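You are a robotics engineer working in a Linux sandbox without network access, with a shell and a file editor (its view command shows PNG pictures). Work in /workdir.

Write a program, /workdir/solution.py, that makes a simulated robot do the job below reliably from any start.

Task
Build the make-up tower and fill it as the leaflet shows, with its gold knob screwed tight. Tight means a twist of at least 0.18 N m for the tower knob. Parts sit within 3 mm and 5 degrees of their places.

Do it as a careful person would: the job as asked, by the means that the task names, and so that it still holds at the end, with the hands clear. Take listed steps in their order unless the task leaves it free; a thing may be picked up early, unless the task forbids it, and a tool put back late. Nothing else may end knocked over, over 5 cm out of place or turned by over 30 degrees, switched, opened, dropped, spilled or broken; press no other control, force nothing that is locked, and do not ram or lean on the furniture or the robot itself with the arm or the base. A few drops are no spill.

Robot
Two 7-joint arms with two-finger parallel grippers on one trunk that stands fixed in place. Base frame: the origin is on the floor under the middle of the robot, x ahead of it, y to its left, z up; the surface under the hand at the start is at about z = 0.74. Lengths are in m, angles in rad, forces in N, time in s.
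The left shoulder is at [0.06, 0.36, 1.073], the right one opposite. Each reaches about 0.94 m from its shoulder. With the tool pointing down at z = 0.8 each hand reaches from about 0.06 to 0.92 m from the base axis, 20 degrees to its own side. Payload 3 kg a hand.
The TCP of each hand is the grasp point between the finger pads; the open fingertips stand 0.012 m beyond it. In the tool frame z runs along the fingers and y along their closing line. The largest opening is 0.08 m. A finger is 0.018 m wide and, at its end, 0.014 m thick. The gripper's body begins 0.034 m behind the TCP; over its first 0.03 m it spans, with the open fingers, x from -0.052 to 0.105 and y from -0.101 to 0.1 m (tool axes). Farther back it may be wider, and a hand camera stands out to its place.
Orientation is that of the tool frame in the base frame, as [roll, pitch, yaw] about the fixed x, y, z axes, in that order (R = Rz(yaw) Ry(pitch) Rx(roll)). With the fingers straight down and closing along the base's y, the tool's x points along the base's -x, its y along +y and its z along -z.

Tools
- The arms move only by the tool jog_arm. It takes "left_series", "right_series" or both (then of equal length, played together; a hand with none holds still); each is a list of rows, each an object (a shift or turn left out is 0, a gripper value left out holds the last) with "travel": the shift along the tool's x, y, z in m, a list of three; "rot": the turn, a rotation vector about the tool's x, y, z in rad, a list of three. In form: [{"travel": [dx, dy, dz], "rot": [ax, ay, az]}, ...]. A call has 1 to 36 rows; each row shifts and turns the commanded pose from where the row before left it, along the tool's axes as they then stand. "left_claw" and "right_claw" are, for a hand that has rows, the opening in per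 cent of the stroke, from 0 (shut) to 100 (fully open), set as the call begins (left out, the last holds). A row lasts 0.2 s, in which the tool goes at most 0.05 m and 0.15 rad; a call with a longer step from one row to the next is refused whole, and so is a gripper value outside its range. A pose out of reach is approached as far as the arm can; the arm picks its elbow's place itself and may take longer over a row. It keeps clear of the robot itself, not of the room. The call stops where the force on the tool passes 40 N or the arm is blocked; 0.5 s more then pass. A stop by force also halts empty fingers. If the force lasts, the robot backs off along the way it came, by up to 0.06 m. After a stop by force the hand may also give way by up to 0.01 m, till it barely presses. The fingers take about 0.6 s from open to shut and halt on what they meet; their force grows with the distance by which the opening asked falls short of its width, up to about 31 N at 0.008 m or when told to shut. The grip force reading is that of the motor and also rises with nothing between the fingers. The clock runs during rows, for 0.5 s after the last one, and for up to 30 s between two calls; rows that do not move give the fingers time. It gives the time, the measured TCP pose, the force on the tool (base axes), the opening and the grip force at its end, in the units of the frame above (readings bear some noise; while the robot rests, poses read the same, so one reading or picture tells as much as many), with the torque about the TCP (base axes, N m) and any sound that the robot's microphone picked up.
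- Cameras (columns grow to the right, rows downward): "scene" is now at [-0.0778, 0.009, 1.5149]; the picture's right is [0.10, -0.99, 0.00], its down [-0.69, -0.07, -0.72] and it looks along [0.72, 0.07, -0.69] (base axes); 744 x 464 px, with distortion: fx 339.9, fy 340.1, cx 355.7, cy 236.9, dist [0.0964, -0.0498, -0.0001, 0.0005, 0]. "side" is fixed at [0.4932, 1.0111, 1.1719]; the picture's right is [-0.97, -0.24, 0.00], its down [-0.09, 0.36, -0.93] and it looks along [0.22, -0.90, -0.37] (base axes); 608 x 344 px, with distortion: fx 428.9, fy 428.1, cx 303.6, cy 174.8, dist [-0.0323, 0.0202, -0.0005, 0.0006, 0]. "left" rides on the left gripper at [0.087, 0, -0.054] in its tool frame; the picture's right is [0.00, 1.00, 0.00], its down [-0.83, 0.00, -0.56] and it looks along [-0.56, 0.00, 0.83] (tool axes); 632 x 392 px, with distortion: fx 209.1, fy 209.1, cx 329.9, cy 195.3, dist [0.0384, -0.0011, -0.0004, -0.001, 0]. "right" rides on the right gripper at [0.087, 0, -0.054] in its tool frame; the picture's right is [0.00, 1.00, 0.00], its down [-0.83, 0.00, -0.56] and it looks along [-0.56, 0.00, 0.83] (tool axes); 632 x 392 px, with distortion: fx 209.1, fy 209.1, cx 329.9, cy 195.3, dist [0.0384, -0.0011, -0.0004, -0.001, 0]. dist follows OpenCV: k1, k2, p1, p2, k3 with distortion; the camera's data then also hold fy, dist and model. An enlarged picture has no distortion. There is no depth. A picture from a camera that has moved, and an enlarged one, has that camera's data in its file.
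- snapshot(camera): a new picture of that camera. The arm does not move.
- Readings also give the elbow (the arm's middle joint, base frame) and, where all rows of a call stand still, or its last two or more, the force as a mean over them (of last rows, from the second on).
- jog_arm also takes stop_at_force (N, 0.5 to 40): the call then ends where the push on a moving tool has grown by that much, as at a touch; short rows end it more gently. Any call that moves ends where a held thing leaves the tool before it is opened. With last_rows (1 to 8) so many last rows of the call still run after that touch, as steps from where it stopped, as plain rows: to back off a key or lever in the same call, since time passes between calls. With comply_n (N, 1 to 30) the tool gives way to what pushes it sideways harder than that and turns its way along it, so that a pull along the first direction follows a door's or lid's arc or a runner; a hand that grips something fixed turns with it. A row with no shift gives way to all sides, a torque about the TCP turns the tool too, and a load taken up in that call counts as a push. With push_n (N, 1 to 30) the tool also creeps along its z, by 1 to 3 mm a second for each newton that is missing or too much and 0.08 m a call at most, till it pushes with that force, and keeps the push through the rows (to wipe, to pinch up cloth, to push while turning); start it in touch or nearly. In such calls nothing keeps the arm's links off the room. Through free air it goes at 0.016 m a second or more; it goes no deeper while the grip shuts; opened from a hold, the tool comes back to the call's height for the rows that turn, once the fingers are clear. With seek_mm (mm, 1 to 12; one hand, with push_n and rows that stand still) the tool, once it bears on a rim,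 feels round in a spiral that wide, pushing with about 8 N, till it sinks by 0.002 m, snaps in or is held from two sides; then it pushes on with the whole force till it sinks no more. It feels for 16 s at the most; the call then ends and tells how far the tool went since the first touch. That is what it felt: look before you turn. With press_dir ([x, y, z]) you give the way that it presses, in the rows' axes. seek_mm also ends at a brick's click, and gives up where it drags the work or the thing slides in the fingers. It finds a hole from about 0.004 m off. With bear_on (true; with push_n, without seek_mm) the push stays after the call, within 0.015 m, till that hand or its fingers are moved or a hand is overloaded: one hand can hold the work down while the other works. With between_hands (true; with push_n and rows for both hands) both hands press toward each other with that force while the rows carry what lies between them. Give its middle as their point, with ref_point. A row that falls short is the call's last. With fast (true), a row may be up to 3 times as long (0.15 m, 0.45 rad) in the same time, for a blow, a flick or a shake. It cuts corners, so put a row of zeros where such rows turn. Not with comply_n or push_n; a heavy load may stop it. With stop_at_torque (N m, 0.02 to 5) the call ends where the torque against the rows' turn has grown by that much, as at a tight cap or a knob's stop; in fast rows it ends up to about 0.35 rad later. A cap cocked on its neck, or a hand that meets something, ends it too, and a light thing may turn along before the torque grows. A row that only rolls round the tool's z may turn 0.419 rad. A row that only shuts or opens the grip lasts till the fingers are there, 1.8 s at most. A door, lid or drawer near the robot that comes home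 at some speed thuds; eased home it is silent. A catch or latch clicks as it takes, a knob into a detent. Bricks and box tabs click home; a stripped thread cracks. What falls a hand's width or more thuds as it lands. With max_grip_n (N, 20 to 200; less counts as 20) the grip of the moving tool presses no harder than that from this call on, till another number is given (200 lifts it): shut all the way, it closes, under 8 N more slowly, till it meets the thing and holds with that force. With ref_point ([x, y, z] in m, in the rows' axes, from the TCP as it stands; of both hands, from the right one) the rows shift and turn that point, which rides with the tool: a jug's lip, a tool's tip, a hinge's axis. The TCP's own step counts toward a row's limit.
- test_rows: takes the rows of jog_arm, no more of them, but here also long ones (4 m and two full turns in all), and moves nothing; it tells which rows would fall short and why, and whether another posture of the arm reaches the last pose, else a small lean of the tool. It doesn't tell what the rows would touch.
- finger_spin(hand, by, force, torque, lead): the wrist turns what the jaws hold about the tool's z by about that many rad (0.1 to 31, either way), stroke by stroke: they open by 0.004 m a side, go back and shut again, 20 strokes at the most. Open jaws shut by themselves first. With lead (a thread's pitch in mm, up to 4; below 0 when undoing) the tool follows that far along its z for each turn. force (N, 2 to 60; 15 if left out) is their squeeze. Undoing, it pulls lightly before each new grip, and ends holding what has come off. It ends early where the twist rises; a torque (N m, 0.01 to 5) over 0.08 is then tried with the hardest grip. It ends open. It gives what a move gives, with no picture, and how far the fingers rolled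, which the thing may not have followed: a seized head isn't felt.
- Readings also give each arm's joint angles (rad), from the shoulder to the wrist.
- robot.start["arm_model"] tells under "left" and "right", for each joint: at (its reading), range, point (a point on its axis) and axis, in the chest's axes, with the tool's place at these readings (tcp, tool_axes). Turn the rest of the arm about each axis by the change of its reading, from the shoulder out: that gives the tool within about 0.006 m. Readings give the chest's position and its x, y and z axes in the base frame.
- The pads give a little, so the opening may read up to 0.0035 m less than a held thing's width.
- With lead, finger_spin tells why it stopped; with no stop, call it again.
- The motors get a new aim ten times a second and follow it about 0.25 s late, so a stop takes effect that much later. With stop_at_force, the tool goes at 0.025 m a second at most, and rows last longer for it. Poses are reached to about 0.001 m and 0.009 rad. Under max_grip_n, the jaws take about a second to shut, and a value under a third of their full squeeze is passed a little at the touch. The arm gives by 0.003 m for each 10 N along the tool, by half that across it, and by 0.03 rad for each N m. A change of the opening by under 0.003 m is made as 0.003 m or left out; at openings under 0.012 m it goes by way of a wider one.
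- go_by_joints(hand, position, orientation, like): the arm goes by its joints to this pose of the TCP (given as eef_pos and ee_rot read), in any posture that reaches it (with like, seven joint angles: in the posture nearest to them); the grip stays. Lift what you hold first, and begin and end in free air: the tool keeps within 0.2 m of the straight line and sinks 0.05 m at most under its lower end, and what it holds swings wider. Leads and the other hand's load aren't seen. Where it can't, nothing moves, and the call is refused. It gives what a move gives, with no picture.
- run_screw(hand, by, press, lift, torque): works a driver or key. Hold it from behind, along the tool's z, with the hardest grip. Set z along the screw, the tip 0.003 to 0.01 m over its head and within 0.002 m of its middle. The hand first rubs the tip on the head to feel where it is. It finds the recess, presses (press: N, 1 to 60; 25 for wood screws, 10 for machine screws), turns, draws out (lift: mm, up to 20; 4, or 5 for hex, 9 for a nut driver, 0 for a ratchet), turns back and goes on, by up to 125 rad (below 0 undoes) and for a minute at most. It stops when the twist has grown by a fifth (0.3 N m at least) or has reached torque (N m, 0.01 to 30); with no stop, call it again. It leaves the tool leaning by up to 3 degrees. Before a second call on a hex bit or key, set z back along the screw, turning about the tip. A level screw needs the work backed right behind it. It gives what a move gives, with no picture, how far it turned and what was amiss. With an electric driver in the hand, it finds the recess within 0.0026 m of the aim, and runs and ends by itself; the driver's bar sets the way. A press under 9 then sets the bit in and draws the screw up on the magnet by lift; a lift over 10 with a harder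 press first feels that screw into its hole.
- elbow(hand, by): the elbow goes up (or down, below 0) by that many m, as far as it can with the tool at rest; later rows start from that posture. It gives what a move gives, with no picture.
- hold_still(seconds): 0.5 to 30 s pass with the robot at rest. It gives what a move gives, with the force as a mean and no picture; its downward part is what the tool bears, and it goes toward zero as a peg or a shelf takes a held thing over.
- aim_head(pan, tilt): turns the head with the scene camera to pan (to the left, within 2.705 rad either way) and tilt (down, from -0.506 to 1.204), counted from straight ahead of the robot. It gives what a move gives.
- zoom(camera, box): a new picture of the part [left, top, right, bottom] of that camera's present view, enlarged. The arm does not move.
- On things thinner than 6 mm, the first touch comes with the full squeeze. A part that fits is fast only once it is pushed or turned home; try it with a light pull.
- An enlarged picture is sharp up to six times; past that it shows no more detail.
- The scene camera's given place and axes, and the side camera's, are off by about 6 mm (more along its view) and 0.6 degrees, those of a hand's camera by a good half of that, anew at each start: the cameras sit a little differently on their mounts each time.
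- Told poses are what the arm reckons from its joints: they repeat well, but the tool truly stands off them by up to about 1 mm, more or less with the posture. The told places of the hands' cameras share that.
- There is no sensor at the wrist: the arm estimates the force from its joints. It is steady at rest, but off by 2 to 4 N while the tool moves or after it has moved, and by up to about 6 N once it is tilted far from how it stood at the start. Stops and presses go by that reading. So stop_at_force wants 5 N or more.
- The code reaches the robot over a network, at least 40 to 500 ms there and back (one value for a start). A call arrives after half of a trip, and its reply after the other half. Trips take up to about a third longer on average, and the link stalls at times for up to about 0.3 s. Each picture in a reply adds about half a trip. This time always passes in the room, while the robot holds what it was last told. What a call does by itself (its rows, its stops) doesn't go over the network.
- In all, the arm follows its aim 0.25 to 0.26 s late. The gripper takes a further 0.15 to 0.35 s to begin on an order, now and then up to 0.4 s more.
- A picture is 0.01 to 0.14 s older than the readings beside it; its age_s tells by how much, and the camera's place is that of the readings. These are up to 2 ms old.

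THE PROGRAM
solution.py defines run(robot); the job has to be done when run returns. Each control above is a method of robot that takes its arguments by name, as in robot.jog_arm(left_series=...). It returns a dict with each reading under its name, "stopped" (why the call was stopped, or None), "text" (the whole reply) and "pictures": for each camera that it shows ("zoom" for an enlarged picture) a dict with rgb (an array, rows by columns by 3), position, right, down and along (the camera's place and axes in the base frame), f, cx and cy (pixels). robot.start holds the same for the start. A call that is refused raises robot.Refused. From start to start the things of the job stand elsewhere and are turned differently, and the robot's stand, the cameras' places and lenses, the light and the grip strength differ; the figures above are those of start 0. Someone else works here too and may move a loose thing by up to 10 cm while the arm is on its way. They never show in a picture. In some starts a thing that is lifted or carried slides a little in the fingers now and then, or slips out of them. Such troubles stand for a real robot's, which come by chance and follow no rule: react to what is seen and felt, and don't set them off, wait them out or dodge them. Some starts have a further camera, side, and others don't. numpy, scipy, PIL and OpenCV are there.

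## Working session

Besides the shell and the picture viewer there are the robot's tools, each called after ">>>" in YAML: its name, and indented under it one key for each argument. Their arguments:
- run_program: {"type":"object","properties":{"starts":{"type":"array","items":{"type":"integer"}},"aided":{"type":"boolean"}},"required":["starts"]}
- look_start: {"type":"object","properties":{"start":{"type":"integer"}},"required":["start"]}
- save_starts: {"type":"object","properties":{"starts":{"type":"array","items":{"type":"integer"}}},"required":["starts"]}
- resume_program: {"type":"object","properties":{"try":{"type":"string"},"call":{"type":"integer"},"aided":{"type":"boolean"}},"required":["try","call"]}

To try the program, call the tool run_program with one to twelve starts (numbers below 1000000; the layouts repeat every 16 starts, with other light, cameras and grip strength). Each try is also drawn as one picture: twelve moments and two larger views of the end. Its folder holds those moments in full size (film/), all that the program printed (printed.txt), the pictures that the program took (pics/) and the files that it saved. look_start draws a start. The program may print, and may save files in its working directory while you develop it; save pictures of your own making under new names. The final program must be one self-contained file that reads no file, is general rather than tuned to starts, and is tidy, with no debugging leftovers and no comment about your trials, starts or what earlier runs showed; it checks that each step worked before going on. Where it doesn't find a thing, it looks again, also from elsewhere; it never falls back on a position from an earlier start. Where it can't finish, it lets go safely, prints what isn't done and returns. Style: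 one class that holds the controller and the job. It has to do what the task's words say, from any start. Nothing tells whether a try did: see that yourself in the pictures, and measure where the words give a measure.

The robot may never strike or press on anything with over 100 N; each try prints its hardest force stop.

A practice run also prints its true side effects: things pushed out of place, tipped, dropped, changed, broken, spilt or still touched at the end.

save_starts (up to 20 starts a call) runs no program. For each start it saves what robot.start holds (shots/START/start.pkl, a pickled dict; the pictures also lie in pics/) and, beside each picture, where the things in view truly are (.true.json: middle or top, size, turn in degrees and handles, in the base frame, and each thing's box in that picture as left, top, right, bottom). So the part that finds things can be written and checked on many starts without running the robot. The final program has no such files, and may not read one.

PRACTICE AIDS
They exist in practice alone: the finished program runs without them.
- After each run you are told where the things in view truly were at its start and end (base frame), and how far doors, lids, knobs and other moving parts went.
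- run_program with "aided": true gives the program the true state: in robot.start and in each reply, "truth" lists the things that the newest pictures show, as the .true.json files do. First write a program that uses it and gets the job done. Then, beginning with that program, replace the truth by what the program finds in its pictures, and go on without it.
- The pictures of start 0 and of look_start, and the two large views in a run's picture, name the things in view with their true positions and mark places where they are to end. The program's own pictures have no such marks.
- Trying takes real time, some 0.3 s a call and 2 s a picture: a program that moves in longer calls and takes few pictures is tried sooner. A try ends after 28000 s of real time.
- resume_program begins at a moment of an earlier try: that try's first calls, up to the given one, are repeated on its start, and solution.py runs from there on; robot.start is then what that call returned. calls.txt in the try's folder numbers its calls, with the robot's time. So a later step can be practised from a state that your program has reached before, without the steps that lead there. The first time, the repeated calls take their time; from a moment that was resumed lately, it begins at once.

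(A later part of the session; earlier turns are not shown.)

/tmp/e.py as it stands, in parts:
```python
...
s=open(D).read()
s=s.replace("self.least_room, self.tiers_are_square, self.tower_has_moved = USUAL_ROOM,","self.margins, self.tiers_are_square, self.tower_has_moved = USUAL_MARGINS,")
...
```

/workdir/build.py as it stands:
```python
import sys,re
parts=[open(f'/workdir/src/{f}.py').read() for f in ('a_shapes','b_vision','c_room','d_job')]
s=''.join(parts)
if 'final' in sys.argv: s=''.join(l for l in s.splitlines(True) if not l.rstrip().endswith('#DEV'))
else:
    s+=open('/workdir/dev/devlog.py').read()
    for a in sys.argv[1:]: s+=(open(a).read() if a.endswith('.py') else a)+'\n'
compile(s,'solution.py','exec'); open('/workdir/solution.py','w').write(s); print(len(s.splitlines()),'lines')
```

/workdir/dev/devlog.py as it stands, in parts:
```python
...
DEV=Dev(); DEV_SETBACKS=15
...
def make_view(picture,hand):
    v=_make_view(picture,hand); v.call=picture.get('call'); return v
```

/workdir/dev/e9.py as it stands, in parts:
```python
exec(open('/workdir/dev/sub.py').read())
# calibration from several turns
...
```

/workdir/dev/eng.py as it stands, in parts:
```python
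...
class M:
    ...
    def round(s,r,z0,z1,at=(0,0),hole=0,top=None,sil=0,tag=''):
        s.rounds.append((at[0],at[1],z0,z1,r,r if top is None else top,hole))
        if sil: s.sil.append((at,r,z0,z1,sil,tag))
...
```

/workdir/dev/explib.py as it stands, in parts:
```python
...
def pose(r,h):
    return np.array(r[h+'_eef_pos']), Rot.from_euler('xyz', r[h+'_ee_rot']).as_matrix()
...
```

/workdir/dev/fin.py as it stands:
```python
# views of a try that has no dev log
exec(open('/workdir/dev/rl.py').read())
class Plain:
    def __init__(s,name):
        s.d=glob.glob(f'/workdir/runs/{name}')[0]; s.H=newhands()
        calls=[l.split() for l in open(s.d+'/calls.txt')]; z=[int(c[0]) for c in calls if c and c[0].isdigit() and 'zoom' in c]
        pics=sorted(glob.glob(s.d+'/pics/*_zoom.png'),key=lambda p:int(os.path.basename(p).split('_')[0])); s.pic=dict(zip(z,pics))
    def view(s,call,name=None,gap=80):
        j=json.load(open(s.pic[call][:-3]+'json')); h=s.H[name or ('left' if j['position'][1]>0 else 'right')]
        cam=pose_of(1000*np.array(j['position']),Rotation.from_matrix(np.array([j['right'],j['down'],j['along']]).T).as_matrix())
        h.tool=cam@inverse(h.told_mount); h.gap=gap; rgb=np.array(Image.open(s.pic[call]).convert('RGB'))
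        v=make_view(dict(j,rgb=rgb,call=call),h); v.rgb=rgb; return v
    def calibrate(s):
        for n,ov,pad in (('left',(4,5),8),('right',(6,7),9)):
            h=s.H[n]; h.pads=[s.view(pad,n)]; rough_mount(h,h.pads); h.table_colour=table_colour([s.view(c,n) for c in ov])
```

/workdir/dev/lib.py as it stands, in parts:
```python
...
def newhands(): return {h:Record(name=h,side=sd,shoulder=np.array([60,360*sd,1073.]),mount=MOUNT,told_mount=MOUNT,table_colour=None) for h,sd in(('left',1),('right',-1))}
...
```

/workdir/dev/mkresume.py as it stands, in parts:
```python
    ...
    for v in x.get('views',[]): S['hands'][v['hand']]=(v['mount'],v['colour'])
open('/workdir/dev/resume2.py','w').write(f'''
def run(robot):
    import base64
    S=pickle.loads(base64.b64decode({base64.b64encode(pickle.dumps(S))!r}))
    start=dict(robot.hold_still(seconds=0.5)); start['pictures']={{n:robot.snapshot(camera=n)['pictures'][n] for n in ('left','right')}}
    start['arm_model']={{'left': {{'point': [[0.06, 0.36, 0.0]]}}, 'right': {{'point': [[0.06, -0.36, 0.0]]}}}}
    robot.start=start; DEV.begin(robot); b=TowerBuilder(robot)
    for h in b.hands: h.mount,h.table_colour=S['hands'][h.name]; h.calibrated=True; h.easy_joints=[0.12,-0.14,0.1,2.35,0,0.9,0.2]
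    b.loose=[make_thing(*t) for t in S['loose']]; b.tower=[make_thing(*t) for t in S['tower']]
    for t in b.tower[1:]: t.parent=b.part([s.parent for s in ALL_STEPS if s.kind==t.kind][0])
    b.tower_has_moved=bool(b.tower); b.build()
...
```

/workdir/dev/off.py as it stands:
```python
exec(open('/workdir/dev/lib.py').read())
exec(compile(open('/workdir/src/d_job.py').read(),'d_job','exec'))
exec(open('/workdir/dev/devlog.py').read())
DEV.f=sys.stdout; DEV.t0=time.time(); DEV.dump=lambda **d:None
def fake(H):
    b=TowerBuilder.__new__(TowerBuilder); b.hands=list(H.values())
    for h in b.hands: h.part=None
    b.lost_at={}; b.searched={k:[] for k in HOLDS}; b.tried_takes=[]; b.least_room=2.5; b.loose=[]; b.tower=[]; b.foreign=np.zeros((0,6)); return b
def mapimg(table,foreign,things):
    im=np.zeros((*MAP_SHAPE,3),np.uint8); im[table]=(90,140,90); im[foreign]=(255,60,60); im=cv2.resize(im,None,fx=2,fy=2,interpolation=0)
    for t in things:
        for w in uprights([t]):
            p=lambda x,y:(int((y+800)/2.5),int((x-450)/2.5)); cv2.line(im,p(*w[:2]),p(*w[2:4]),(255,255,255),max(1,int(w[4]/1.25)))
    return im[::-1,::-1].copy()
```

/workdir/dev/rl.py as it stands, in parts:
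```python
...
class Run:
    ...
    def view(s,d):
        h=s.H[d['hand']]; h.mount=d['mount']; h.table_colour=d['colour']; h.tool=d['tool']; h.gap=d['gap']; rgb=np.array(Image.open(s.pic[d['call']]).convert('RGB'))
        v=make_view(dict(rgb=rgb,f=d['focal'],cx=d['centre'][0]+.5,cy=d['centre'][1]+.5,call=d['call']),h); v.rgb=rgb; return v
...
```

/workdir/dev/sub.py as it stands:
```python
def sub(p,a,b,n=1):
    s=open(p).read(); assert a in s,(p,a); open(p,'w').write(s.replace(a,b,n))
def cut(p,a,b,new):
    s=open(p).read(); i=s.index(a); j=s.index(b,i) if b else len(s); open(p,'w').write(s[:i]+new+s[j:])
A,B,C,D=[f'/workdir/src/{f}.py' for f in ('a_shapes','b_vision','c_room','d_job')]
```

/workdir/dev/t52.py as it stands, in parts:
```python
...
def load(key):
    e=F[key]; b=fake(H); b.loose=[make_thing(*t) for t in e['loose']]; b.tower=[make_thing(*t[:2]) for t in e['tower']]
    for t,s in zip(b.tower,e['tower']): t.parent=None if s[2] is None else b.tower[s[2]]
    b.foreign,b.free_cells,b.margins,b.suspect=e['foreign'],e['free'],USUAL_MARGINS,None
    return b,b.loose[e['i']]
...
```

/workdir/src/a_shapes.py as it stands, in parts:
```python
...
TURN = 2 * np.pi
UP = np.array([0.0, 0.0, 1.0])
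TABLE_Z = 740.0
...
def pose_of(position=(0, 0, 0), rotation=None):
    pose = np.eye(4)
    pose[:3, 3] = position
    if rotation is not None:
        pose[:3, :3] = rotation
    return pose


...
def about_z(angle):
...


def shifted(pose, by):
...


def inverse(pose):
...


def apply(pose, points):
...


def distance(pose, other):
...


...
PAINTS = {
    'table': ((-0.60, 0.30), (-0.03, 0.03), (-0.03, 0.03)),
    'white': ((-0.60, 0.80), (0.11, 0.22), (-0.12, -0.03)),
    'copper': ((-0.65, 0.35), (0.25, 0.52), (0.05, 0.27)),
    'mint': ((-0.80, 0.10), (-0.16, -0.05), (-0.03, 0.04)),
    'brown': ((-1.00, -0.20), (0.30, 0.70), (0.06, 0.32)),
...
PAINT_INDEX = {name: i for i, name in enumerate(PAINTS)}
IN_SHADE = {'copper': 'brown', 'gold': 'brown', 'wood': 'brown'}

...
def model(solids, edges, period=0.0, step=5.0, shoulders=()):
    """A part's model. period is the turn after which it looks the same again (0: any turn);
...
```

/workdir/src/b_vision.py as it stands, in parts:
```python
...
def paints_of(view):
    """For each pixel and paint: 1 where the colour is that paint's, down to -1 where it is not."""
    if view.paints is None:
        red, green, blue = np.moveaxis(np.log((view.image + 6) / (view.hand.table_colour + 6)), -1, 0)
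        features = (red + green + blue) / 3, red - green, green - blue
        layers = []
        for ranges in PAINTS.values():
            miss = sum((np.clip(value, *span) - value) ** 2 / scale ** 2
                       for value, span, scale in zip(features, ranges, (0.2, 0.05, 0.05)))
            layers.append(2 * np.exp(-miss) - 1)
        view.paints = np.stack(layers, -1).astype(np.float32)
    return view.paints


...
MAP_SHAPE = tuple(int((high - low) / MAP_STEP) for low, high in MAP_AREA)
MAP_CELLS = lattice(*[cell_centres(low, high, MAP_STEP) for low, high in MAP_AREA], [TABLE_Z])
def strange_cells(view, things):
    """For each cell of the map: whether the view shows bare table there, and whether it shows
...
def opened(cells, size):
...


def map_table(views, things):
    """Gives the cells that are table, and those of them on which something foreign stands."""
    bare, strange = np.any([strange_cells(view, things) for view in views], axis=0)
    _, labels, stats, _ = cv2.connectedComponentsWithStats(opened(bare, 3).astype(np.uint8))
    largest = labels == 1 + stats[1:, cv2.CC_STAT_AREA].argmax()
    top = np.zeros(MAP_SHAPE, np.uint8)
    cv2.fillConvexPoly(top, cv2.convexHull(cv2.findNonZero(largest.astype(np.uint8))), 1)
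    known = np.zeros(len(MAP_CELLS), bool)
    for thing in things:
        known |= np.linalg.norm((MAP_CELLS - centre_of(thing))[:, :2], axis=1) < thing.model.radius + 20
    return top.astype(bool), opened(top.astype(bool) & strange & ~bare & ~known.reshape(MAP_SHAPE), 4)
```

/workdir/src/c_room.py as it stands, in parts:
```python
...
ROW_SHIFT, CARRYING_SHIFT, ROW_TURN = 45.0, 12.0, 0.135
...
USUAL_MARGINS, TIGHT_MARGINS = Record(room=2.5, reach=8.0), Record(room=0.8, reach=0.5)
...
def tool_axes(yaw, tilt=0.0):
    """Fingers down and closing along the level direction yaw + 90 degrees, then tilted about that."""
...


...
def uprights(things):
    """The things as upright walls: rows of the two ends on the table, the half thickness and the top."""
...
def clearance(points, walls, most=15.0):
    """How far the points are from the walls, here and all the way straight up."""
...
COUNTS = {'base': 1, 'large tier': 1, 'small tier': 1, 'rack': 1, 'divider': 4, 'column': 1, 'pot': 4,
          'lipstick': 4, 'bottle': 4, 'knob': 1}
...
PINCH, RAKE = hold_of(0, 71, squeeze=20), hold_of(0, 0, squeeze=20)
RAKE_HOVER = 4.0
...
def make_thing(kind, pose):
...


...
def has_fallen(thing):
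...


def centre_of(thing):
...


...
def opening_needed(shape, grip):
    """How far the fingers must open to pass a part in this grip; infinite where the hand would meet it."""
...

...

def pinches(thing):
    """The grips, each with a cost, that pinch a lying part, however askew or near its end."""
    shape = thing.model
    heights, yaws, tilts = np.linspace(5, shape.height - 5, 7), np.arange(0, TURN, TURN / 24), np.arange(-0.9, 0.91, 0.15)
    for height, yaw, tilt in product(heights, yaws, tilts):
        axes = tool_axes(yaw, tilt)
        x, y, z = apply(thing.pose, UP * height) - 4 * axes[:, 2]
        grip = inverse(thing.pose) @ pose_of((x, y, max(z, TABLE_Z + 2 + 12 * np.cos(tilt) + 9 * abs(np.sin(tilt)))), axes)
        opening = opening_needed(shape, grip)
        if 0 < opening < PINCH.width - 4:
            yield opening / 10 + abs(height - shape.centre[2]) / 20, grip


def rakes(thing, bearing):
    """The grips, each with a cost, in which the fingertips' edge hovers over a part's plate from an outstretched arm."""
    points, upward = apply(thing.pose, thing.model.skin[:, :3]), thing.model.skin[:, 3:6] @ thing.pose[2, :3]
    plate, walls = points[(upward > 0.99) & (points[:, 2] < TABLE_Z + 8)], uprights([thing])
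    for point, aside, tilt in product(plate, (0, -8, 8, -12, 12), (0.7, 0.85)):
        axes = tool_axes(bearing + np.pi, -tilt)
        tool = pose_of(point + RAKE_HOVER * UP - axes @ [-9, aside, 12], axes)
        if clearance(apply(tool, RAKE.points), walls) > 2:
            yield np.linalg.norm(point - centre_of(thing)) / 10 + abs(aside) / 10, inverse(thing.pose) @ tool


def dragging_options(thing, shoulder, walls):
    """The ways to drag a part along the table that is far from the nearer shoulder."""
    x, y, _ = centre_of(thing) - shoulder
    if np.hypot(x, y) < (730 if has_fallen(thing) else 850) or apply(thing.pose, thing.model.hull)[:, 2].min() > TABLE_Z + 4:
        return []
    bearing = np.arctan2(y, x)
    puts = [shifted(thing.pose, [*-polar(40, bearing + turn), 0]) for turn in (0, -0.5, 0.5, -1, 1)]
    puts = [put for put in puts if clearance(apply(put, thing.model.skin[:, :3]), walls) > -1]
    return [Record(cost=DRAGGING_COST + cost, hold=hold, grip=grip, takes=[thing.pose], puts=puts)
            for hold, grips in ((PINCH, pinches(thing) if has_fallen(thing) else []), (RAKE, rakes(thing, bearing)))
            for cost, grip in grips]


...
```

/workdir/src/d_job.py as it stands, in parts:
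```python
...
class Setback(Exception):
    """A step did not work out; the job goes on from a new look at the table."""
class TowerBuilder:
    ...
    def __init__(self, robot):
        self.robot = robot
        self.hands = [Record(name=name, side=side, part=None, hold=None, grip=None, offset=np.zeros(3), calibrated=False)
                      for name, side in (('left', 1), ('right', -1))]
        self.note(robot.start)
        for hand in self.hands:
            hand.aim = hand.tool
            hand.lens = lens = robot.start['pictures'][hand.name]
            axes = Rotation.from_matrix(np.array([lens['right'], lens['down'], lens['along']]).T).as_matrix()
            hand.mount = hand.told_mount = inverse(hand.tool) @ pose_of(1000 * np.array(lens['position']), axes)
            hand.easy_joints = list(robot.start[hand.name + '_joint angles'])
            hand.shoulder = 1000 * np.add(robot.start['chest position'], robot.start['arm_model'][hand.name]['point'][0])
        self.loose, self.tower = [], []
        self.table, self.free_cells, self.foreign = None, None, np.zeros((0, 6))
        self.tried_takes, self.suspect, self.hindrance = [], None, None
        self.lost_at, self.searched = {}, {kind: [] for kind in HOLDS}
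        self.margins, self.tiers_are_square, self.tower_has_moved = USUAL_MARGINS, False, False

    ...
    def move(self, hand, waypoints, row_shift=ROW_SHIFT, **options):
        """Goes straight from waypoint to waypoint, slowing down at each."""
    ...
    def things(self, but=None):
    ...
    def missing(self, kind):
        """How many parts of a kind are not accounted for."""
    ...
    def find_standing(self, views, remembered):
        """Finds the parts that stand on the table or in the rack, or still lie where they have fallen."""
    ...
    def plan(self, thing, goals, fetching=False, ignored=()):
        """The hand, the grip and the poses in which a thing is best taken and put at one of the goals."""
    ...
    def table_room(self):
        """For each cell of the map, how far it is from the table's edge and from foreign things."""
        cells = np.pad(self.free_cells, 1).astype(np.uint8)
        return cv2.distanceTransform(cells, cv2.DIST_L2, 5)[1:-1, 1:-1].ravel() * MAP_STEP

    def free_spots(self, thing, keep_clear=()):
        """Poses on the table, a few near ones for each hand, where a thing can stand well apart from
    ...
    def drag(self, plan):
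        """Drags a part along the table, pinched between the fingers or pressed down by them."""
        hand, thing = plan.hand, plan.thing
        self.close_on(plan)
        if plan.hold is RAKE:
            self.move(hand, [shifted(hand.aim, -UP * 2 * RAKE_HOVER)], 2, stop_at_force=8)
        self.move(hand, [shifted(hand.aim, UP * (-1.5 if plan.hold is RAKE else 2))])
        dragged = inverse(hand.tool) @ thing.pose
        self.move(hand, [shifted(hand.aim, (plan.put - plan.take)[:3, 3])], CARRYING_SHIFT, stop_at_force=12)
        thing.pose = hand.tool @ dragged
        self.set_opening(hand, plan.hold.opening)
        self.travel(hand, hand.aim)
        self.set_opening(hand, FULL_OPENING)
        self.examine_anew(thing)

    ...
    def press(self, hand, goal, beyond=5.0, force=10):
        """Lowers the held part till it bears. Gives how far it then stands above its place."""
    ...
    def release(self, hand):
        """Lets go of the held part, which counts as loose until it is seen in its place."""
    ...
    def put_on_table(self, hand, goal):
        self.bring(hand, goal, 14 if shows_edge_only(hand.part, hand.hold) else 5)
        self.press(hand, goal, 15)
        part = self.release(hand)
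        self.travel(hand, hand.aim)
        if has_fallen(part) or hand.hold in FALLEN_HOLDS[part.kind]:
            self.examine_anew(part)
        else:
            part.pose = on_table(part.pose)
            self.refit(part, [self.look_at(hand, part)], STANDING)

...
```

```bash
cd /workdir && export OMP_NUM_THREADS=1 OPENBLAS_NUM_THREADS=1 && python - <<'E'
exec(open('dev/sub.py').read())
# glare
sub(A,'''IN_SHADE = {''','''# How well a pixel that is too bright for the camera matches each paint at the least; it is never the table.
IN_GLARE = np.float32([{'white': 0.7, 'copper': 0.5, 'gold': 0.5, 'pink': 0.5}.get(name, -1) for name in PAINTS])
IN_SHADE = {''')
sub(B,'''        view.paints = np.stack(layers, -1).astype(np.float32)
''','''        view.paints, glare = np.stack(layers, -1).astype(np.float32), view.image.max(-1) > 245
        view.paints[glare, PAINT_INDEX['table']] = -1
        view.paints[glare] = np.maximum(view.paints[glare], IN_GLARE)
''')
sub(B,'''    bare, strange = np.any([strange_cells(view, things) for view in views], axis=0)
    _, labels, stats, _ = cv2.connectedComponentsWithStats(opened(bare, 3).astype(np.uint8))
''','''    bare, strange = np.sum([strange_cells(view, things) for view in views], axis=0)
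    _, labels, stats, _ = cv2.connectedComponentsWithStats(opened(bare > strange, 3).astype(np.uint8))
''')
sub(B,"top.astype(bool) & strange & ~bare & ~known","top.astype(bool) & (strange > 0) & (bare == 0) & ~known")
# a put must be borne
sub(D,'''        self.press(hand, goal, 15)
        part = self.release(hand)''','''        if self.press(hand, goal, 30) < -25:
            self.voids |= (np.linalg.norm((MAP_CELLS - goal[:3, 3])[:, :2], axis=1) < 60).reshape(MAP_SHAPE)
            raise Setback(f'nothing bears the {hand.part.kind} where the table was expected')
        part = self.release(hand)''')
sub(D,"np.pad(self.free_cells, 1)","np.pad(self.free_cells & ~self.voids, 1)")
sub(D,"self.table, self.free_cells, self.foreign = None, None, np.zeros((0, 6))","self.table, self.free_cells, self.voids, self.foreign = None, None, np.zeros(MAP_SHAPE, bool), np.zeros((0, 6))")
# pinching standing things
cut(C,"def pinches(thing):","def rakes(",'''def pinches(thing):
    """The grips, each with a cost, that pinch a small part, however askew, near its end or near the pads' upper corner."""
    shape = thing.model
    heights, yaws, tilts = np.linspace(5, shape.height - 5, 7), np.arange(0, TURN, TURN / 24), np.arange(-0.9, 0.91, 0.15)
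    for height, yaw, tilt, (ahead, up) in product(heights, yaws, tilts, ((4, 0), (9, 6.5))):
        axes = tool_axes(yaw, tilt)
        x, y, z = apply(thing.pose, UP * height) - axes @ [-up * np.sign(tilt), 0, ahead]
        grip = inverse(thing.pose) @ pose_of((x, y, max(z, TABLE_Z + 2 + 12 * np.cos(tilt) + 9 * abs(np.sin(tilt)))), axes)
        opening = opening_needed(shape, grip)
        if 0 < opening < PINCH.width - 4:
            yield up + opening / 10 + abs(height - shape.centre[2]) / 20, grip


''')
sub(C,"((PINCH, pinches(thing) if has_fallen(thing) else []), (RAKE, rakes(thing, bearing)))","((PINCH, pinches(thing) if thing.model.radius < 40 else []), (RAKE, rakes(thing, bearing)))")
sub(D,'''        self.move(hand, [shifted(hand.aim, UP * (-1.5 if plan.hold is RAKE else 2))])
        dragged = inverse(hand.tool) @ thing.pose
        self.move(hand, [shifted(hand.aim, (plan.put - plan.take)[:3, 3])], CARRYING_SHIFT, stop_at_force=12)
        thing.pose = hand.tool @ dragged
''','''        dragged, lift = inverse(hand.tool) @ thing.pose, UP * (-1.5 if plan.hold is RAKE else 2)
        self.move(hand, [shifted(hand.aim, lift)])
        self.move(hand, [shifted(hand.aim, (plan.put - plan.take)[:3, 3])], CARRYING_SHIFT, stop_at_force=12)
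        self.move(hand, [shifted(hand.aim, -lift)])
        thing.pose = hand.tool @ dragged
''')
E
sed -i 's/b.least_room=2.5;/b.voids=np.zeros(MAP_SHAPE,bool);/' dev/off.py
cat > dev/t65.py <<'E'
# the first survey of earlier tries with cameras made brighter
exec(open('/workdir/dev/rl.py').read())
from multiprocessing import Pool
GL=IN_GLARE.copy()
def one(a):
    global IN_GLARE
    name,level,mode=a; IN_GLARE=GL if mode else 0*GL-1
    r=Run(name); S=[e for e in r.L if e['tag']=='survey']; e=S[0]; true=next((s for s in S if len(s['loose'])==sum(COUNTS.values())),e)['loose']; views=[]
    for d in e['views']:
        v=r.view(d); g=level/d['colour'][1] if level else 1; rgb=np.clip(v.rgb*g,0,255).round().astype(np.uint8); v.hand.table_colour=d['colour']*g
        views.append(make_view(dict(rgb=rgb,f=d['focal'],cx=d['centre'][0]+.5,cy=d['centre'][1]+.5,call=0),v.hand))
    b=fake(r.H); b.find_standing(views,[]); DEV.lines=[]
    wrong=[t.kind for t in b.loose if not any(k==t.kind and distance(p,t.pose)<5 for k,p in true)]
    t,f=map_table(views,b.things()); xs=MAP_CELLS[(t&~f).ravel()]
    return f"{name[-3:]} {level} {mode} was {sum(COUNTS.values())-len(e['loose'])} miss {[(k,b.missing(k)) for k in COUNTS if b.missing(k)]} wrong {wrong} edge {xs[:,0].min():.0f}"
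N=[os.path.basename(d) for d in sorted(glob.glob('/workdir/runs/044_start*'))][:8]
with Pool(2) as p:
    for l in p.imap(one,[(n,l,m) for n in N for l,m in ((0,1),(205,0),(205,1))]): print(l,flush=True)
E
timeout 570 python dev/t65.py
```

```text
100 0 1 was 0 miss [] wrong [] edge 542
100 205 0 was 0 miss [] wrong [] edge 548
100 205 1 was 0 miss [] wrong [] edge 548
101 0 1 was 0 miss [] wrong [] edge 548
101 205 0 was 0 miss [] wrong [] edge 548
101 205 1 was 0 miss [] wrong [] edge 548
102 0 1 was 0 miss [] wrong [] edge 542
102 205 0 was 0 miss [('pot', 1)] wrong [] edge 542
102 205 1 was 0 miss [] wrong [] edge 542
103 0 1 was 0 miss [] wrong [] edge 542
103 205 0 was 0 miss [('large tier', 1)] wrong [] edge 548
103 205 1 was 0 miss [] wrong [] edge 548
104 0 1 was 0 miss [] wrong [] edge 548
104 205 0 was 0 miss [('bottle', 1)] wrong [] edge 548
104 205 1 was 0 miss [] wrong [] edge 548
105 0 1 was 0 miss [] wrong [] edge 548
105 205 0 was 0 miss [] wrong [] edge 548
105 205 1 was 0 miss [] wrong [] edge 548
t94 0 1 was 0 miss [] wrong [] edge 542
t94 205 0 was 0 miss [] wrong [] edge 542
t94 205 1 was 0 miss [] wrong [] edge 542
t95 0 1 was 0 miss [] wrong [] edge 542
t95 205 0 was 0 miss [('divider', 1)] wrong [] edge 542
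t95 205 1 was 0 miss [] wrong [] edge 542
```

```bash
cd /workdir && export OMP_NUM_THREADS=1 OPENBLAS_NUM_THREADS=1 && cat > dev/t63.py <<'E'
exec(open('/workdir/dev/fin.py').read())
np.set_printoptions(suppress=True,precision=0)
r=Plain('047_start106'); r.calibrate(); b=fake(r.H)
calls=[41,42,43,44,48,49,53,54,58,59,63,64]; views=[r.view(c) for c in calls]
for n in (4,12):
    t,f=map_table(views[:n],[]); xs=MAP_CELLS[t.ravel()]; print(n,xs.min(0),xs.max(0))
E
python dev/t63.py; cat > dev/t66.py <<'E'
# how far out can a standing part be fetched?
exec(open('/workdir/dev/rl.py').read())
b=fake(newhands()); b.free_cells=((MAP_CELLS[:,0]>545)&(np.abs(MAP_CELLS[:,1])<700)).reshape(MAP_SHAPE)
for kind in ('pot','bottle','lipstick','column','knob','small tier','large tier','base','divider'):
    row=[]
    for d in range(870,950,10):
        t=make_thing(kind,pose_of((60+d,360,740+8*(kind=='divider')),about_z(0.1))); b.loose=[t]; s='-'
        for m in (USUAL_MARGINS,TIGHT_MARGINS):
            b.margins=m; p=b.plan(t,b.free_spots(t),True)
            if p.cost<np.inf: s=('P' if p.hold is PINCH else 'R' if p.hold is RAKE else 'g')+'!'*(m is TIGHT_MARGINS); break
        row.append(f'{d}:{s}')
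    print(kind,*row,flush=True)
E
timeout 500 python dev/t66.py; grep -h "truly\|middle" /dev/null; python - <<'E'
import glob,json,numpy as np,collections
far=collections.defaultdict(list)
for f in glob.glob('/workdir/shots/*/pics/*scene*.true.json')+glob.glob('/workdir/shots/*/*scene*.true.json'):
    T=json.load(open(f)); T=T if isinstance(T,list) else T.get('things',T)
    for t in T:
        c=t.get('centre') or t.get('middle')
        if c: far[t['name']].append(round(1000*min(np.hypot(c[0]-.06,c[1]-s*.36) for s in(1,-1))))
for k,v in far.items(): print(k,sorted(set(v))[-6:])
E
```

```text
4 [ 542. -728.  740.] [1112.  638.  740.]
12 [ 548. -728.  740.] [1138.  632.  740.]
tower base [795, 806, 808, 824, 826, 832]
cream pot [769, 771, 833, 842, 844, 849]
divider [687, 690, 694, 700, 703, 711]
tower column [662, 716, 724, 851, 867, 871]
large tier [795, 797, 805, 807, 851, 894]
small tier [853, 854, 860, 863, 882, 886]
serum bottle [735, 764, 776, 793, 804, 809]
black lipstick [756, 774, 804, 809, 819, 834]Traceback (most recent call last):
  File "/workdir/dev/t66.py", line 9, in <module>
    b.margins=m; p=b.plan(t,b.free_spots(t),True)
                            ~~~~~~~~~~~~^^^
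  File "d_job", line 525, in free_spots
    return umr_minimum(a, axis, None, out, keepdims, initial, where)
ValueError: zero-size array to reduction operation minimum which has no identity
```

```bash
cd /workdir && export OMP_NUM_THREADS=1 OPENBLAS_NUM_THREADS=1 && sed -i "s/^for kind in/b.foreign=np.array([[1100,-700,1100,-700,10,900.]])\nfor kind in/" dev/t66.py && timeout 560 python dev/t66.py
```

```text
pot 870:g 880:g 890:P 900:P! 910:- 920:- 930:- 940:-
bottle 870:g 880:g 890:g 900:P 910:- 920:- 930:- 940:-
lipstick 870:g 880:g 890:g 900:P 910:P! 920:- 930:- 940:-
column 870:g 880:g 890:g 900:P 910:P 920:- 930:- 940:-
knob 870:g 880:P 890:P! 900:- 910:- 920:- 930:- 940:-
small tier 870:g 880:g 890:g 900:g 910:g 920:g! 930:- 940:-
large tier 870:g 880:g 890:g 900:g 910:R 920:R 930:R 940:R
base 870:g 880:g 890:g! 900:- 910:- 920:- 930:- 940:-
divider 870:g 880:g 890:g 900:g 910:- 920:- 930:- 940:-
```

```bash
cd /workdir && export OMP_NUM_THREADS=1 OPENBLAS_NUM_THREADS=1 && python - <<'E'
exec(open('dev/sub.py').read())
cut(C,"def rakes(","def dragging_options",'''def rakes(thing, bearing):
    """The grips, each with a cost, in which the fingertips' edge hovers over a level face of a part from an
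    outstretched arm. The higher that face is, the sooner the part tips over."""
    points, upward = apply(thing.pose, thing.model.skin[:, :3]), thing.model.skin[:, 3:6] @ thing.pose[2, :3]
    walls = uprights([thing])
    for point, aside, tilt in product(points[upward > 0.99], (0, -8, 8, -12, 12), (0.7, 0.85)):
        axes = tool_axes(bearing + np.pi, -tilt)
        tool = pose_of(point + RAKE_HOVER * UP - axes @ [-9, aside, 12], axes)
        if clearance(apply(tool, RAKE.points), walls) > 2:
            off_middle = np.linalg.norm(point - centre_of(thing)) + abs(aside)
            yield off_middle / 10 + (point[2] - TABLE_Z) / 2, inverse(thing.pose) @ tool


''')
E
timeout 560 python dev/t66.py
```

```text
pot 870:g 880:g 890:P 900:R 910:R 920:R! 930:- 940:-
bottle 870:g 880:g 890:g 900:P 910:R! 920:- 930:- 940:-
lipstick 870:g 880:g 890:g 900:P 910:P! 920:- 930:- 940:-
column 870:g 880:g 890:g 900:P 910:P 920:R! 930:- 940:-
knob 870:g 880:P 890:R 900:R! 910:- 920:- 930:- 940:-
small tier 870:g 880:g 890:g 900:g 910:g 920:R 930:R 940:R!
large tier 870:g 880:g 890:g 900:g 910:R 920:R 930:R 940:R
base 870:g 880:g 890:R 900:R 910:R 920:R 930:R 940:R
divider 870:g 880:g 890:g 900:g 910:- 920:- 930:- 940:-
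```

```bash
cd /workdir && python build.py "STEPS=STEPS[:1]; TowerBuilder.inspect=lambda s:None; DEV_SETBACKS=4"
```

```text
2378 lines
```

>>> run_program:
  starts: [117]

```text
start 117: the program ran to its end; ended at 309 s after 172 calls; force stops 0; side effects: none; picture: runs/048_start117/film.png
truly, at the start (base frame, m): tower base middle [0.663, 0.01, 0.757], turned -130.0 degrees; cream pot middle [0.878, 0.152, 0.76], turned 44.0 degrees; divider middle [0.617, 0.35, 0.771], turned 3.0 degrees; cream pot middle [0.898, 0.279, 0.76], turned -115.0 degrees; divider middle [0.618, 0.315, 0.771], turned 3.0 degrees; cream pot middle [0.744, 0.25, 0.76], turned -111.0 degrees; divider middle [0.62, 0.28, 0.771], turned 3.0 degrees; cream pot middle [0.663, 0.537, 0.76], turned -134.0 degrees; divider middle [0.622, 0.245, 0.771], turned 3.0 degrees; tower column middle [0.658, -0.276, 0.784], turned -14.0 degrees; large tier middle [0.832, 0.429, 0.791], turned 171.0 degrees; small tier middle [0.845, -0.253, 0.755], turned -99.0 degrees; serum bottle middle [0.725, -0.338, 0.767], turned -159.0 degrees; black lipstick middle [0.599, -0.336, 0.774], turned -121.0 degrees; serum bottle middle [0.854, -0.488, 0.767], turned 14.0 degrees; black lipstick middle [0.62, -0.182, 0.774], turned -80.0 degrees
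truly, at the end (base frame, m): tower base middle [0.663, 0.002, 0.757], turned -90.0 degrees; cream pot middle [0.709, -0.044, 0.772], turned 29.0 degrees; divider middle [0.617, 0.35, 0.771], turned 3.0 degrees; cream pot middle [0.71, 0.049, 0.772], turned 139.0 degrees; divider middle [0.618, 0.315, 0.771], turned 3.0 degrees; cream pot middle [0.615, -0.044, 0.772], turned 173.0 degrees; divider middle [0.62, 0.28, 0.771], turned 3.0 degrees; cream pot middle [0.616, 0.05, 0.772], turned -148.0 degrees; divider middle [0.622, 0.245, 0.771], turned 3.0 degrees; tower column middle [0.658, -0.276, 0.784], turned -14.0 degrees; large tier middle [0.832, 0.429, 0.791], turned 171.0 degrees; small tier middle [0.845, -0.253, 0.755], turned -99.0 degrees; serum bottle middle [0.725, -0.338, 0.767], turned -159.0 degrees; black lipstick middle [0.599, -0.336, 0.774], turned -121.0 degrees; serum bottle middle [0.854, -0.488, 0.767], turned 14.0 degrees; black lipstick middle [0.62, -0.182, 0.774], turned -80.0 degrees
Not done: 4 x divider not in place, 1 x column not in place, 1 x large tier not in place, 4 x bottle not in place, 1 x small tier not in place, 1 x knob not in place, 4 x lipstick not in place.
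```

```bash
cd /workdir && export OMP_NUM_THREADS=1 OPENBLAS_NUM_THREADS=1 && cat > dev/mkresume3.py <<'E'
exec(open('/workdir/dev/rl.py').read())
import base64,re
r=Run('048_start117'); base=pose_of((658,2,740),about_z(0))
S=dict(loose=[],tower=[('base',base)]+[('pot',pose_of((658+x,2+y,752))) for x,y in ((46.7,46.7),(46.7,-46.7),(-46.7,46.7))],hands={})
for x in r.L:
    for v in x.get('views',[]): S['hands'][v['hand']]=(v['mount'],v['colour'])
s=open('/workdir/dev/resume2.py').read()
open('/workdir/dev/resume2.py','w').write(re.sub(r"b64decode\(b'.*?'\)",lambda m:f"b64decode({base64.b64encode(pickle.dumps(S))!r})",s))
E
python dev/mkresume3.py && python build.py dev/resume2.py "STEPS=STEPS[:1]; TowerBuilder.inspect=lambda s:None; DEV_SETBACKS=4"
```

```text
2391 lines
```

>>> resume_program:
  try: "047_start117"
  call: 223

```text
start 117: the program ran to its end; ended at 833 s after 103 calls; force stops 0; side effects: none; picture: runs/049_start117/film.png
truly, at the start (base frame, m): tower base middle [0.663, 0.01, 0.757], turned -130.0 degrees; cream pot middle [0.878, 0.152, 0.76], turned 44.0 degrees; divider middle [0.617, 0.35, 0.771], turned 3.0 degrees; cream pot middle [0.898, 0.279, 0.76], turned -115.0 degrees; divider middle [0.618, 0.315, 0.771], turned 3.0 degrees; cream pot middle [0.744, 0.25, 0.76], turned -111.0 degrees; divider middle [0.62, 0.28, 0.771], turned 3.0 degrees; cream pot middle [0.663, 0.537, 0.76], turned -134.0 degrees; divider middle [0.622, 0.245, 0.771], turned 3.0 degrees; tower column middle [0.658, -0.276, 0.784], turned -14.0 degrees; large tier middle [0.832, 0.429, 0.791], turned 171.0 degrees; small tier middle [0.845, -0.253, 0.755], turned -99.0 degrees; serum bottle middle [0.725, -0.338, 0.767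], turned -159.0 degrees; black lipstick middle [0.599, -0.336, 0.774], turned -121.0 degrees; serum bottle middle [0.854, -0.488, 0.767], turned 14.0 degrees; black lipstick middle [0.62, -0.182, 0.774], turned -80.0 degrees
truly, at the end (base frame, m): tower base middle [0.658, 0.002, 0.757], turned -90.0 degrees; cream pot middle [0.704, 0.049, 0.772], turned -61.0 degrees; divider middle [0.617, 0.35, 0.771], turned 3.0 degrees; cream pot middle [0.988, 0.239, 0.76], turned -115.0 degrees; divider middle [0.618, 0.315, 0.771], turned 3.0 degrees; cream pot middle [0.704, -0.046, 0.772], turned -96.0 degrees; divider middle [0.62, 0.28, 0.771], turned 3.0 degrees; cream pot middle [0.61, 0.048, 0.772], turned -148.0 degrees; divider middle [0.622, 0.245, 0.771], turned 3.0 degrees; tower column middle [0.658, -0.276, 0.784], turned -14.0 degrees; large tier middle [0.832, 0.429, 0.791], turned 171.0 degrees; small tier middle [0.845, -0.253, 0.755], turned -99.0 degrees; serum bottle middle [0.725, -0.338, 0.767], turned -159.0 degrees; black lipstick middle [0.599, -0.336, 0.774], turned -121.0 degrees; serum bottle middle [0.854, -0.488, 0.767], turned 14.0 degrees; black lipstick middle [0.62, -0.182, 0.774], turned -80.0 degrees
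Setback: there is no way to take the pot to its place.
Setback: there is no way to take the pot to its place.
Setback: there is no way to take the pot to its place.
Setback: there is no way to take the pot to its place.
Setback: there is no way to take the pot to its place.
Not done: 1 x pot not in place, 4 x divider not in place, 1 x column not in place, 1 x large tier not in place, 4 x bottle not in place, 1 x small tier not in place, 1 x knob not in place, 4 x lipstick not in place.
```

```bash
cd /workdir && grep -v "around" runs/049_start117/log.txt | sed -n '/PICK/,$p' | head -40 | cut -c1-260; cd runs/049_start117/pics; ls *zoom.png | sort -n | tr '\n' ' '
```

```text
[20 604 real 40] PICK pot left [953. 259. 740.] -> [916. 244. 740.] h DRAG None leans 0.00 0.00 tools 0.70 0.70 cost 85.99 tilt 0.70 yaws 3.03 3.03
[21 609]   jog l 10 [942. 263. 869.] err [0.02 0.7  0.22] [-2. -3. -0.] F [-0.9  1.   0. ] gap 19.90 {'claw': 0.0} 
[24 610]   refit pot d [ 0.32 -0.82 -0.27] [ 0.  0. -0.] z 739.92 sup 0.95 66
[25 615]   jog l 10 [942. 264. 797.] err [-0.43 -0.27  0.51] [-1. -3.  0.] F [0.1 0.8 1.5] gap 0.00 {'orce': 9} 
[27 616]   refit pot d [0.08 0.05 0.27] [ 0.  1. -0.] z 740.19 sup 0.81 53
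[28 617]   jog l 1 [942. 264. 797.] err [-0.56 -0.08  0.14] [-1. -3.  0.] F [0.1 0.9 1.3] gap 0.00 {'ip_n': 20, 'claw': 0.0} 
[29 619]   jog l 7 [942. 264. 789.] err [ 0.24 -0.08  6.04] [-0.  2.  0.] F [-0.4  0.6  2.2] gap 0.00 {'orce': 8} stopped in row 7 (left hand): the force on the tool changed by as much as was asked; the commanded pose now lies on the row's line, as far along a
[30 620]   jog l 1 [942. 264. 794.] err [-1.   0.   1.4] [0. 3. 0.] F [-0.8  0.6  4. ] gap 0.00 {} 
[31 622]   jog l 6 [905. 249. 794.] err [-0.67 -0.07 -0.4 ] [ 0. -2. -0.] F [0.7 1.3 1.2] gap 0.00 {'orce': 12} 
[32 623]   jog l 1 [905. 249. 795.] err [-0.67  0.23 -0.8 ] [ 0. -2. -0.] F [1.  1.8 0.8] gap 0.00 {} 
[33 624]   jog l 1 [905. 249. 795.] err [-0.77  0.13 -0.9 ] [ 0. -2. -0.] F [1.  1.6 0.8] gap 0.00 {'claw': 0.0} 
[34 626]   jog l 6 [905. 249. 869.] err [-0.87  0.13 -0.68] [ 0. -2. -0.] F [1.6 0.2 0. ] gap 0.00 {} 
[35 627]   jog l 1 [905. 249. 869.] err [-0.87  0.03 -0.78] [ 0. -2. -0.] F [1.7 0.1 0. ] gap 80.00 {'claw': 100.0} 
[36 634]   jog l 33 [754. 267. 920.] err [-0.6   0.18 -0.19] [4. 3. 1.] F [1.5 1.6 1.1] gap 80.00 {} 
[36 634]   elbow before l [ 274.  252. 1295.] [ 0.65  0.6  -0.56  1.82  0.55  0.56 -0.35] [-0.6   0.18 -0.19] 
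[37 636]   elbow after l [ 277.  270. 1300.] [ 0.55  0.56 -0.44  1.83  0.43  0.53 -0.28] [-0.6   0.08 -0.39] 
[40 638]   jog l 5 [813. 259. 890.] err [ 0.03  0.74 -0.59] [-4.  3. -3.] F [ 0.4  0.1 -0.5] gap 80.00 {} 
[43 643]   jog l 14 [823. 258. 890.] err [-0.58  0.47 -0.89] [-0.  5.  3.] F [-1.2  0.7 -2. ] gap 80.00 {} 
[46 648]   jog l 16 [853. 254. 900.] err [-0.01  0.16  0.11] [ 3. -6.  1.] F [-0.3  1.1  0.1] gap 80.00 {} 
[48 650] NOTE fallen pot [915. 245. 765.] -> [965.  244.7 740.6] axis [-0. -0.  1.] col 0.73 sup 0.85 421
[48 650]    tries [965. 245. 741.] [-0. -0.  1.] 0.72 0.73 | [965. 245. 741.] [-0. -0.  1.] 0.73 0.85
[48 650 real 73] PICK pot left [965. 245. 740.] -> [928. 230. 740.] h DRAG None leans 0.00 0.00 tools 0.85 0.85 cost 91.40 tilt 0.85 yaws 3.01 3.01
[49 658]   jog l 6 [943. 239. 880.] err [-0.1  -0.05 -0.88] [ 3. -5.  1.] F [-0.2 -0.1  0.9] gap 40.00 {'claw': 0.0} 
[52 659]   refit pot d [ 0.06 -0.07 -0.17] [ 0.  0. -0.] z 739.83 sup 0.83 60
[53 663]   jog l 10 [943. 239. 797.] err [-0.35 -0.03 -0.11] [ 4. -5. -0.] F [0.  1.1 1.1] gap 0.00 {'orce': 9} 
[55 664]   refit pot d [-0.01  0.31  0.34] [-0. -0.  0.] z 740.17 sup 0.94 47
[56 666]   jog l 1 [943. 239. 797.] err [-0.36  0.06 -0.3 ] [ 4. -5. -0.] F [0.4 1.1 0.8] gap 0.00 {'ip_n': 20, 'claw': 0.0} 
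[57 668]   jog l 7 [943. 239. 789.] err [1.04 0.06 5.8 ] [ 2.  2. -0.] F [0.5 1.5 7.9] gap 0.00 {'orce': 8} 
[58 668]   jog l 1 [943. 239. 787.] err [ 1.54 -0.24  7.3 ] [ 3.  4. -1.] F [0.6 1.3 9.8] gap 0.00 {} 
[59 671]   jog l 6 [906. 225. 787.] err [-0.11  0.35 -0.2 ] [ 1. -2.  1.] F [ 0.4  1.4 -0.9] gap 0.00 {'orce': 12} 
[60 672]   jog l 1 [906. 225. 789.] err [-0.21  0.45 -0.5 ] [ 1. -4.  0.] F [ 0.5  1.6 -0.9] gap 0.00 {} 
[61 672]   jog l 1 [906. 225. 789.] err [-0.21  0.45 -0.4 ] [ 1. -4.  0.] F [ 0.4  1.5 -0.9] gap 0.00 {'claw': 0.0} 
[62 674]   jog l 7 [906. 225. 880.] err [-0.31 -0.65  0.1 ] [ 1. -4.  0.] F [1.  2.1 0.8] gap 0.00 {} 
[63 676]   jog l 1 [906. 225. 880.] err [-0.21 -0.65  0.  ] [ 1. -4.  0.] F [1.2 2.1 0.6] gap 79.60 {'claw': 100.0} 
[64 684]   jog l 34 [752. 256. 920.] err [-0.48 -0.41  0.2 ] [-2.  4. -2.] F [-0.5  1.   0. ] gap 79.60 {} 
[64 684]   elbow before l [ 267.  217. 1282.] [ 0.83  0.68 -0.75  1.81  0.74  0.62 -0.46] [-0.48 -0.41  0.2 ] 
[65 685]   elbow after l [ 280.  296. 1306.] [ 0.36  0.52 -0.22  1.85  0.21  0.49 -0.13] [-0.48 -0.51  0.2 ] 
[68 688]   jog l 5 [812. 247. 890.] err [-0.12  0.08 -0.1 ] [-0.  0. -0.] F [1.3 2.  0. ] gap 79.60 {} 
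[71 693]   jog l 14 [822. 246. 890.] err [-0.4  -0.54 -0.4 ] [-2. -0.  0.] F [-0.8  0.6 -1.2] gap 79.60 {} 
[74 698]   jog l 16 [851. 241. 900.] err [-0.47  0.41  0.  ] [ 4. -4. -2.] F [-0.5 -0.1 -0.4] gap 79.60 {} 
257_zoom.png 258_zoom.png 259_zoom.png 260_zoom.png 265_zoom.png 268_zoom.png 272_zoom.png 276_zoom.png 279_zoom.png 280_zoom.png 284_zoom.png 296_zoom.png 299_zoom.png 302_zoom.png 306_zoom.png 309_zoom.png 310_zoom.png 313_zoom.png 326_zoom.png 329_zoom.png 332_zoom.png 335_zoom.png 343_zoom.png 344_zoom.png 345_zoom.png 346_zoom.png 347_zoom.png 348_zoom.png 349_zoom.png 350_zoom.png 351_zoom.png 353_zoom.png 354_zoom.png 355_zoom.png 356_zoom.png 357_zoom.png 358_zoom.png 359_zoom.png 
```

```bash
cd /workdir && export OMP_NUM_THREADS=1 OPENBLAS_NUM_THREADS=1 && python - <<'E'
exec(open('dev/sub.py').read())
cut(C,"def rakes(","def dragging_options",'''def rakes(thing, bearing):
    """The grips, each with a cost, in which the fingertips' edge hovers over a part's plate from an outstretched arm."""
    points, upward = apply(thing.pose, thing.model.skin[:, :3]), thing.model.skin[:, 3:6] @ thing.pose[2, :3]
    plate, walls = points[(upward > 0.99) & (points[:, 2] < TABLE_Z + 13)], uprights([thing])
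    for point, aside, tilt in product(plate, (0, -8, 8, -12, 12), (0.7, 0.85)):
        axes = tool_axes(bearing + np.pi, -tilt)
        tool = pose_of(point + RAKE_HOVER * UP - axes @ [-9, aside, 12], axes)
        if clearance(apply(tool, RAKE.points), walls) > 2:
            yield np.linalg.norm(point - centre_of(thing)) / 10 + abs(aside) / 10, inverse(thing.pose) @ tool


''')
E
python build.py dev/resume2.py "STEPS=STEPS[:1]; TowerBuilder.inspect=lambda s:None; DEV_SETBACKS=2"
```

```text
2389 lines
```

>>> resume_program:
  try: "047_start117"
  call: 223

```text
start 117: the program ran to its end; ended at 709 s after 80 calls; force stops 0; side effects: none; picture: runs/050_start117/film.png
truly, at the start (base frame, m): tower base middle [0.663, 0.01, 0.757], turned -130.0 degrees; cream pot middle [0.878, 0.152, 0.76], turned 44.0 degrees; divider middle [0.617, 0.35, 0.771], turned 3.0 degrees; cream pot middle [0.898, 0.279, 0.76], turned -115.0 degrees; divider middle [0.618, 0.315, 0.771], turned 3.0 degrees; cream pot middle [0.744, 0.25, 0.76], turned -111.0 degrees; divider middle [0.62, 0.28, 0.771], turned 3.0 degrees; cream pot middle [0.663, 0.537, 0.76], turned -134.0 degrees; divider middle [0.622, 0.245, 0.771], turned 3.0 degrees; tower column middle [0.658, -0.276, 0.784], turned -14.0 degrees; large tier middle [0.832, 0.429, 0.791], turned 171.0 degrees; small tier middle [0.845, -0.253, 0.755], turned -99.0 degrees; serum bottle middle [0.725, -0.338, 0.767], turned -159.0 degrees; black lipstick middle [0.599, -0.336, 0.774], turned -121.0 degrees; serum bottle middle [0.854, -0.488, 0.767], turned 14.0 degrees; black lipstick middle [0.62, -0.182, 0.774], turned -80.0 degrees
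truly, at the end (base frame, m): tower base middle [0.658, 0.002, 0.757], turned -90.0 degrees; cream pot middle [0.704, 0.049, 0.772], turned -61.0 degrees; divider middle [0.617, 0.35, 0.771], turned 3.0 degrees; cream pot middle [0.61, -0.044, 0.772], turned -70.0 degrees; divider middle [0.618, 0.315, 0.771], turned 3.0 degrees; cream pot middle [0.704, -0.046, 0.772], turned -96.0 degrees; divider middle [0.62, 0.28, 0.771], turned 3.0 degrees; cream pot middle [0.61, 0.048, 0.772], turned -148.0 degrees; divider middle [0.622, 0.245, 0.771], turned 3.0 degrees; tower column middle [0.658, -0.276, 0.784], turned -14.0 degrees; large tier middle [0.832, 0.429, 0.791], turned 171.0 degrees; small tier middle [0.845, -0.253, 0.755], turned -99.0 degrees; serum bottle middle [0.725, -0.338, 0.767], turned -159.0 degrees; black lipstick middle [0.599, -0.336, 0.774], turned -121.0 degrees; serum bottle middle [0.854, -0.488, 0.767], turned 14.0 degrees; black lipstick middle [0.62, -0.182, 0.774], turned -80.0 degrees
Not done: 4 x divider not in place, 1 x column not in place, 1 x large tier not in place, 4 x bottle not in place, 1 x small tier not in place, 1 x knob not in place, 4 x lipstick not in place.
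```

```bash
cd /workdir && grep -v "around" runs/050_start117/log.txt | sed -n '/PICK/,$p' | head -16 | cut -c1-220; python dev/dg.py 050
```

```text
[20 605 real 44] PICK pot left [954. 260. 740.] -> [917. 244. 740.] h DRAG None leans 0.00 0.00 tools 0.75 0.75 cost 77.08 tilt 0.75 yaws 3.14 3.14
[21 614]   jog l 10 [943. 260. 869.] err [0.13 0.78 0.68] [ 2. -5. -2.] F [-0.5  1.4 -0.3] gap 80.00 {'claw': 100.0} 
[24 615]   refit pot d [ 0.61 -0.83  0.1 ] [ 0.  0. -0.] z 739.89 sup 0.82 74
[25 620]   jog l 11 [942. 260. 777.] err [-0.54  0.95  0.06] [ 4. -5. -2.] F [-0.3  0.9 -0.2] gap 80.00 {'orce': 9} 
[27 621]   refit pot d [0.03 0.27 0.45] [0. 0. 0.] z 740.34 sup 0.95 66
[28 622]   jog l 1 [942. 260. 777.] err [-0.19  0.02  0.01] [ 3. -4. -1.] F [-0.4  1.1 -0.8] gap 80.00 {} 
[29 625]   jog l 1 [942. 260. 777.] err [-0.29  0.12 -0.19] [ 3. -6. -1.] F [-0.4  1.  -0.9] gap 40.50 {'ip_n': 20, 'claw': 0.0} 
[30 626]   jog l 1 [942. 260. 779.] err [-0.29  0.02 -0.19] [ 3. -6. -1.] F [ 0.2  1.3 -1.6] gap 40.40 {} 
[31 628]   jog l 6 [905. 245. 779.] err [-0.17 -0.15  0.31] [ 3. -4. -1.] F [ 0.   1.3 -0.9] gap 40.40 {'orce': 12} 
[32 629]   jog l 1 [905. 245. 777.] err [-0.77 -0.05  0.41] [ 3. -6. -1.] F [ 0.5  0.3 -1.2] gap 40.40 {} 
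[33 630]   jog l 1 [905. 245. 777.] err [-0.67  0.05  0.41] [ 3. -6. -1.] F [ 0.6  0.3 -0.7] gap 80.00 {'claw': 100.0} 
[34 632]   jog l 7 [905. 245. 869.] err [-0.47  0.15  0.48] [ 3. -2. -1.] F [1.4 1.2 1.5] gap 80.00 {} 
[35 633]   jog l 1 [905. 245. 869.] err [-0.47  0.25  0.28] [ 3. -2. -1.] F [1.3 1.1 1.4] gap 80.00 {'claw': 100.0} 
[36 640]   jog l 33 [754. 267. 922.] err [-1.13 -0.85  0.54] [-3.  0. -4.] F [ 1.7  1.3 -0.2] gap 80.00 {} 
[36 640]   elbow before l [ 270.  239. 1292.] [ 0.73  0.62 -0.64  1.82  0.62  0.57 -0.39] [-1.13 -0.85  0.54] 
[37 642]   elbow after l [ 278.  293. 1306.] [ 0.4   0.53 -0.28  1.85  0.26  0.5  -0.16] [-1.03 -0.25  0.54] 
start117  tw[] potLDRAG~0.8 [F48 pot 916,245,740 z1.0 0.77/0.88] potL~0.6.
```

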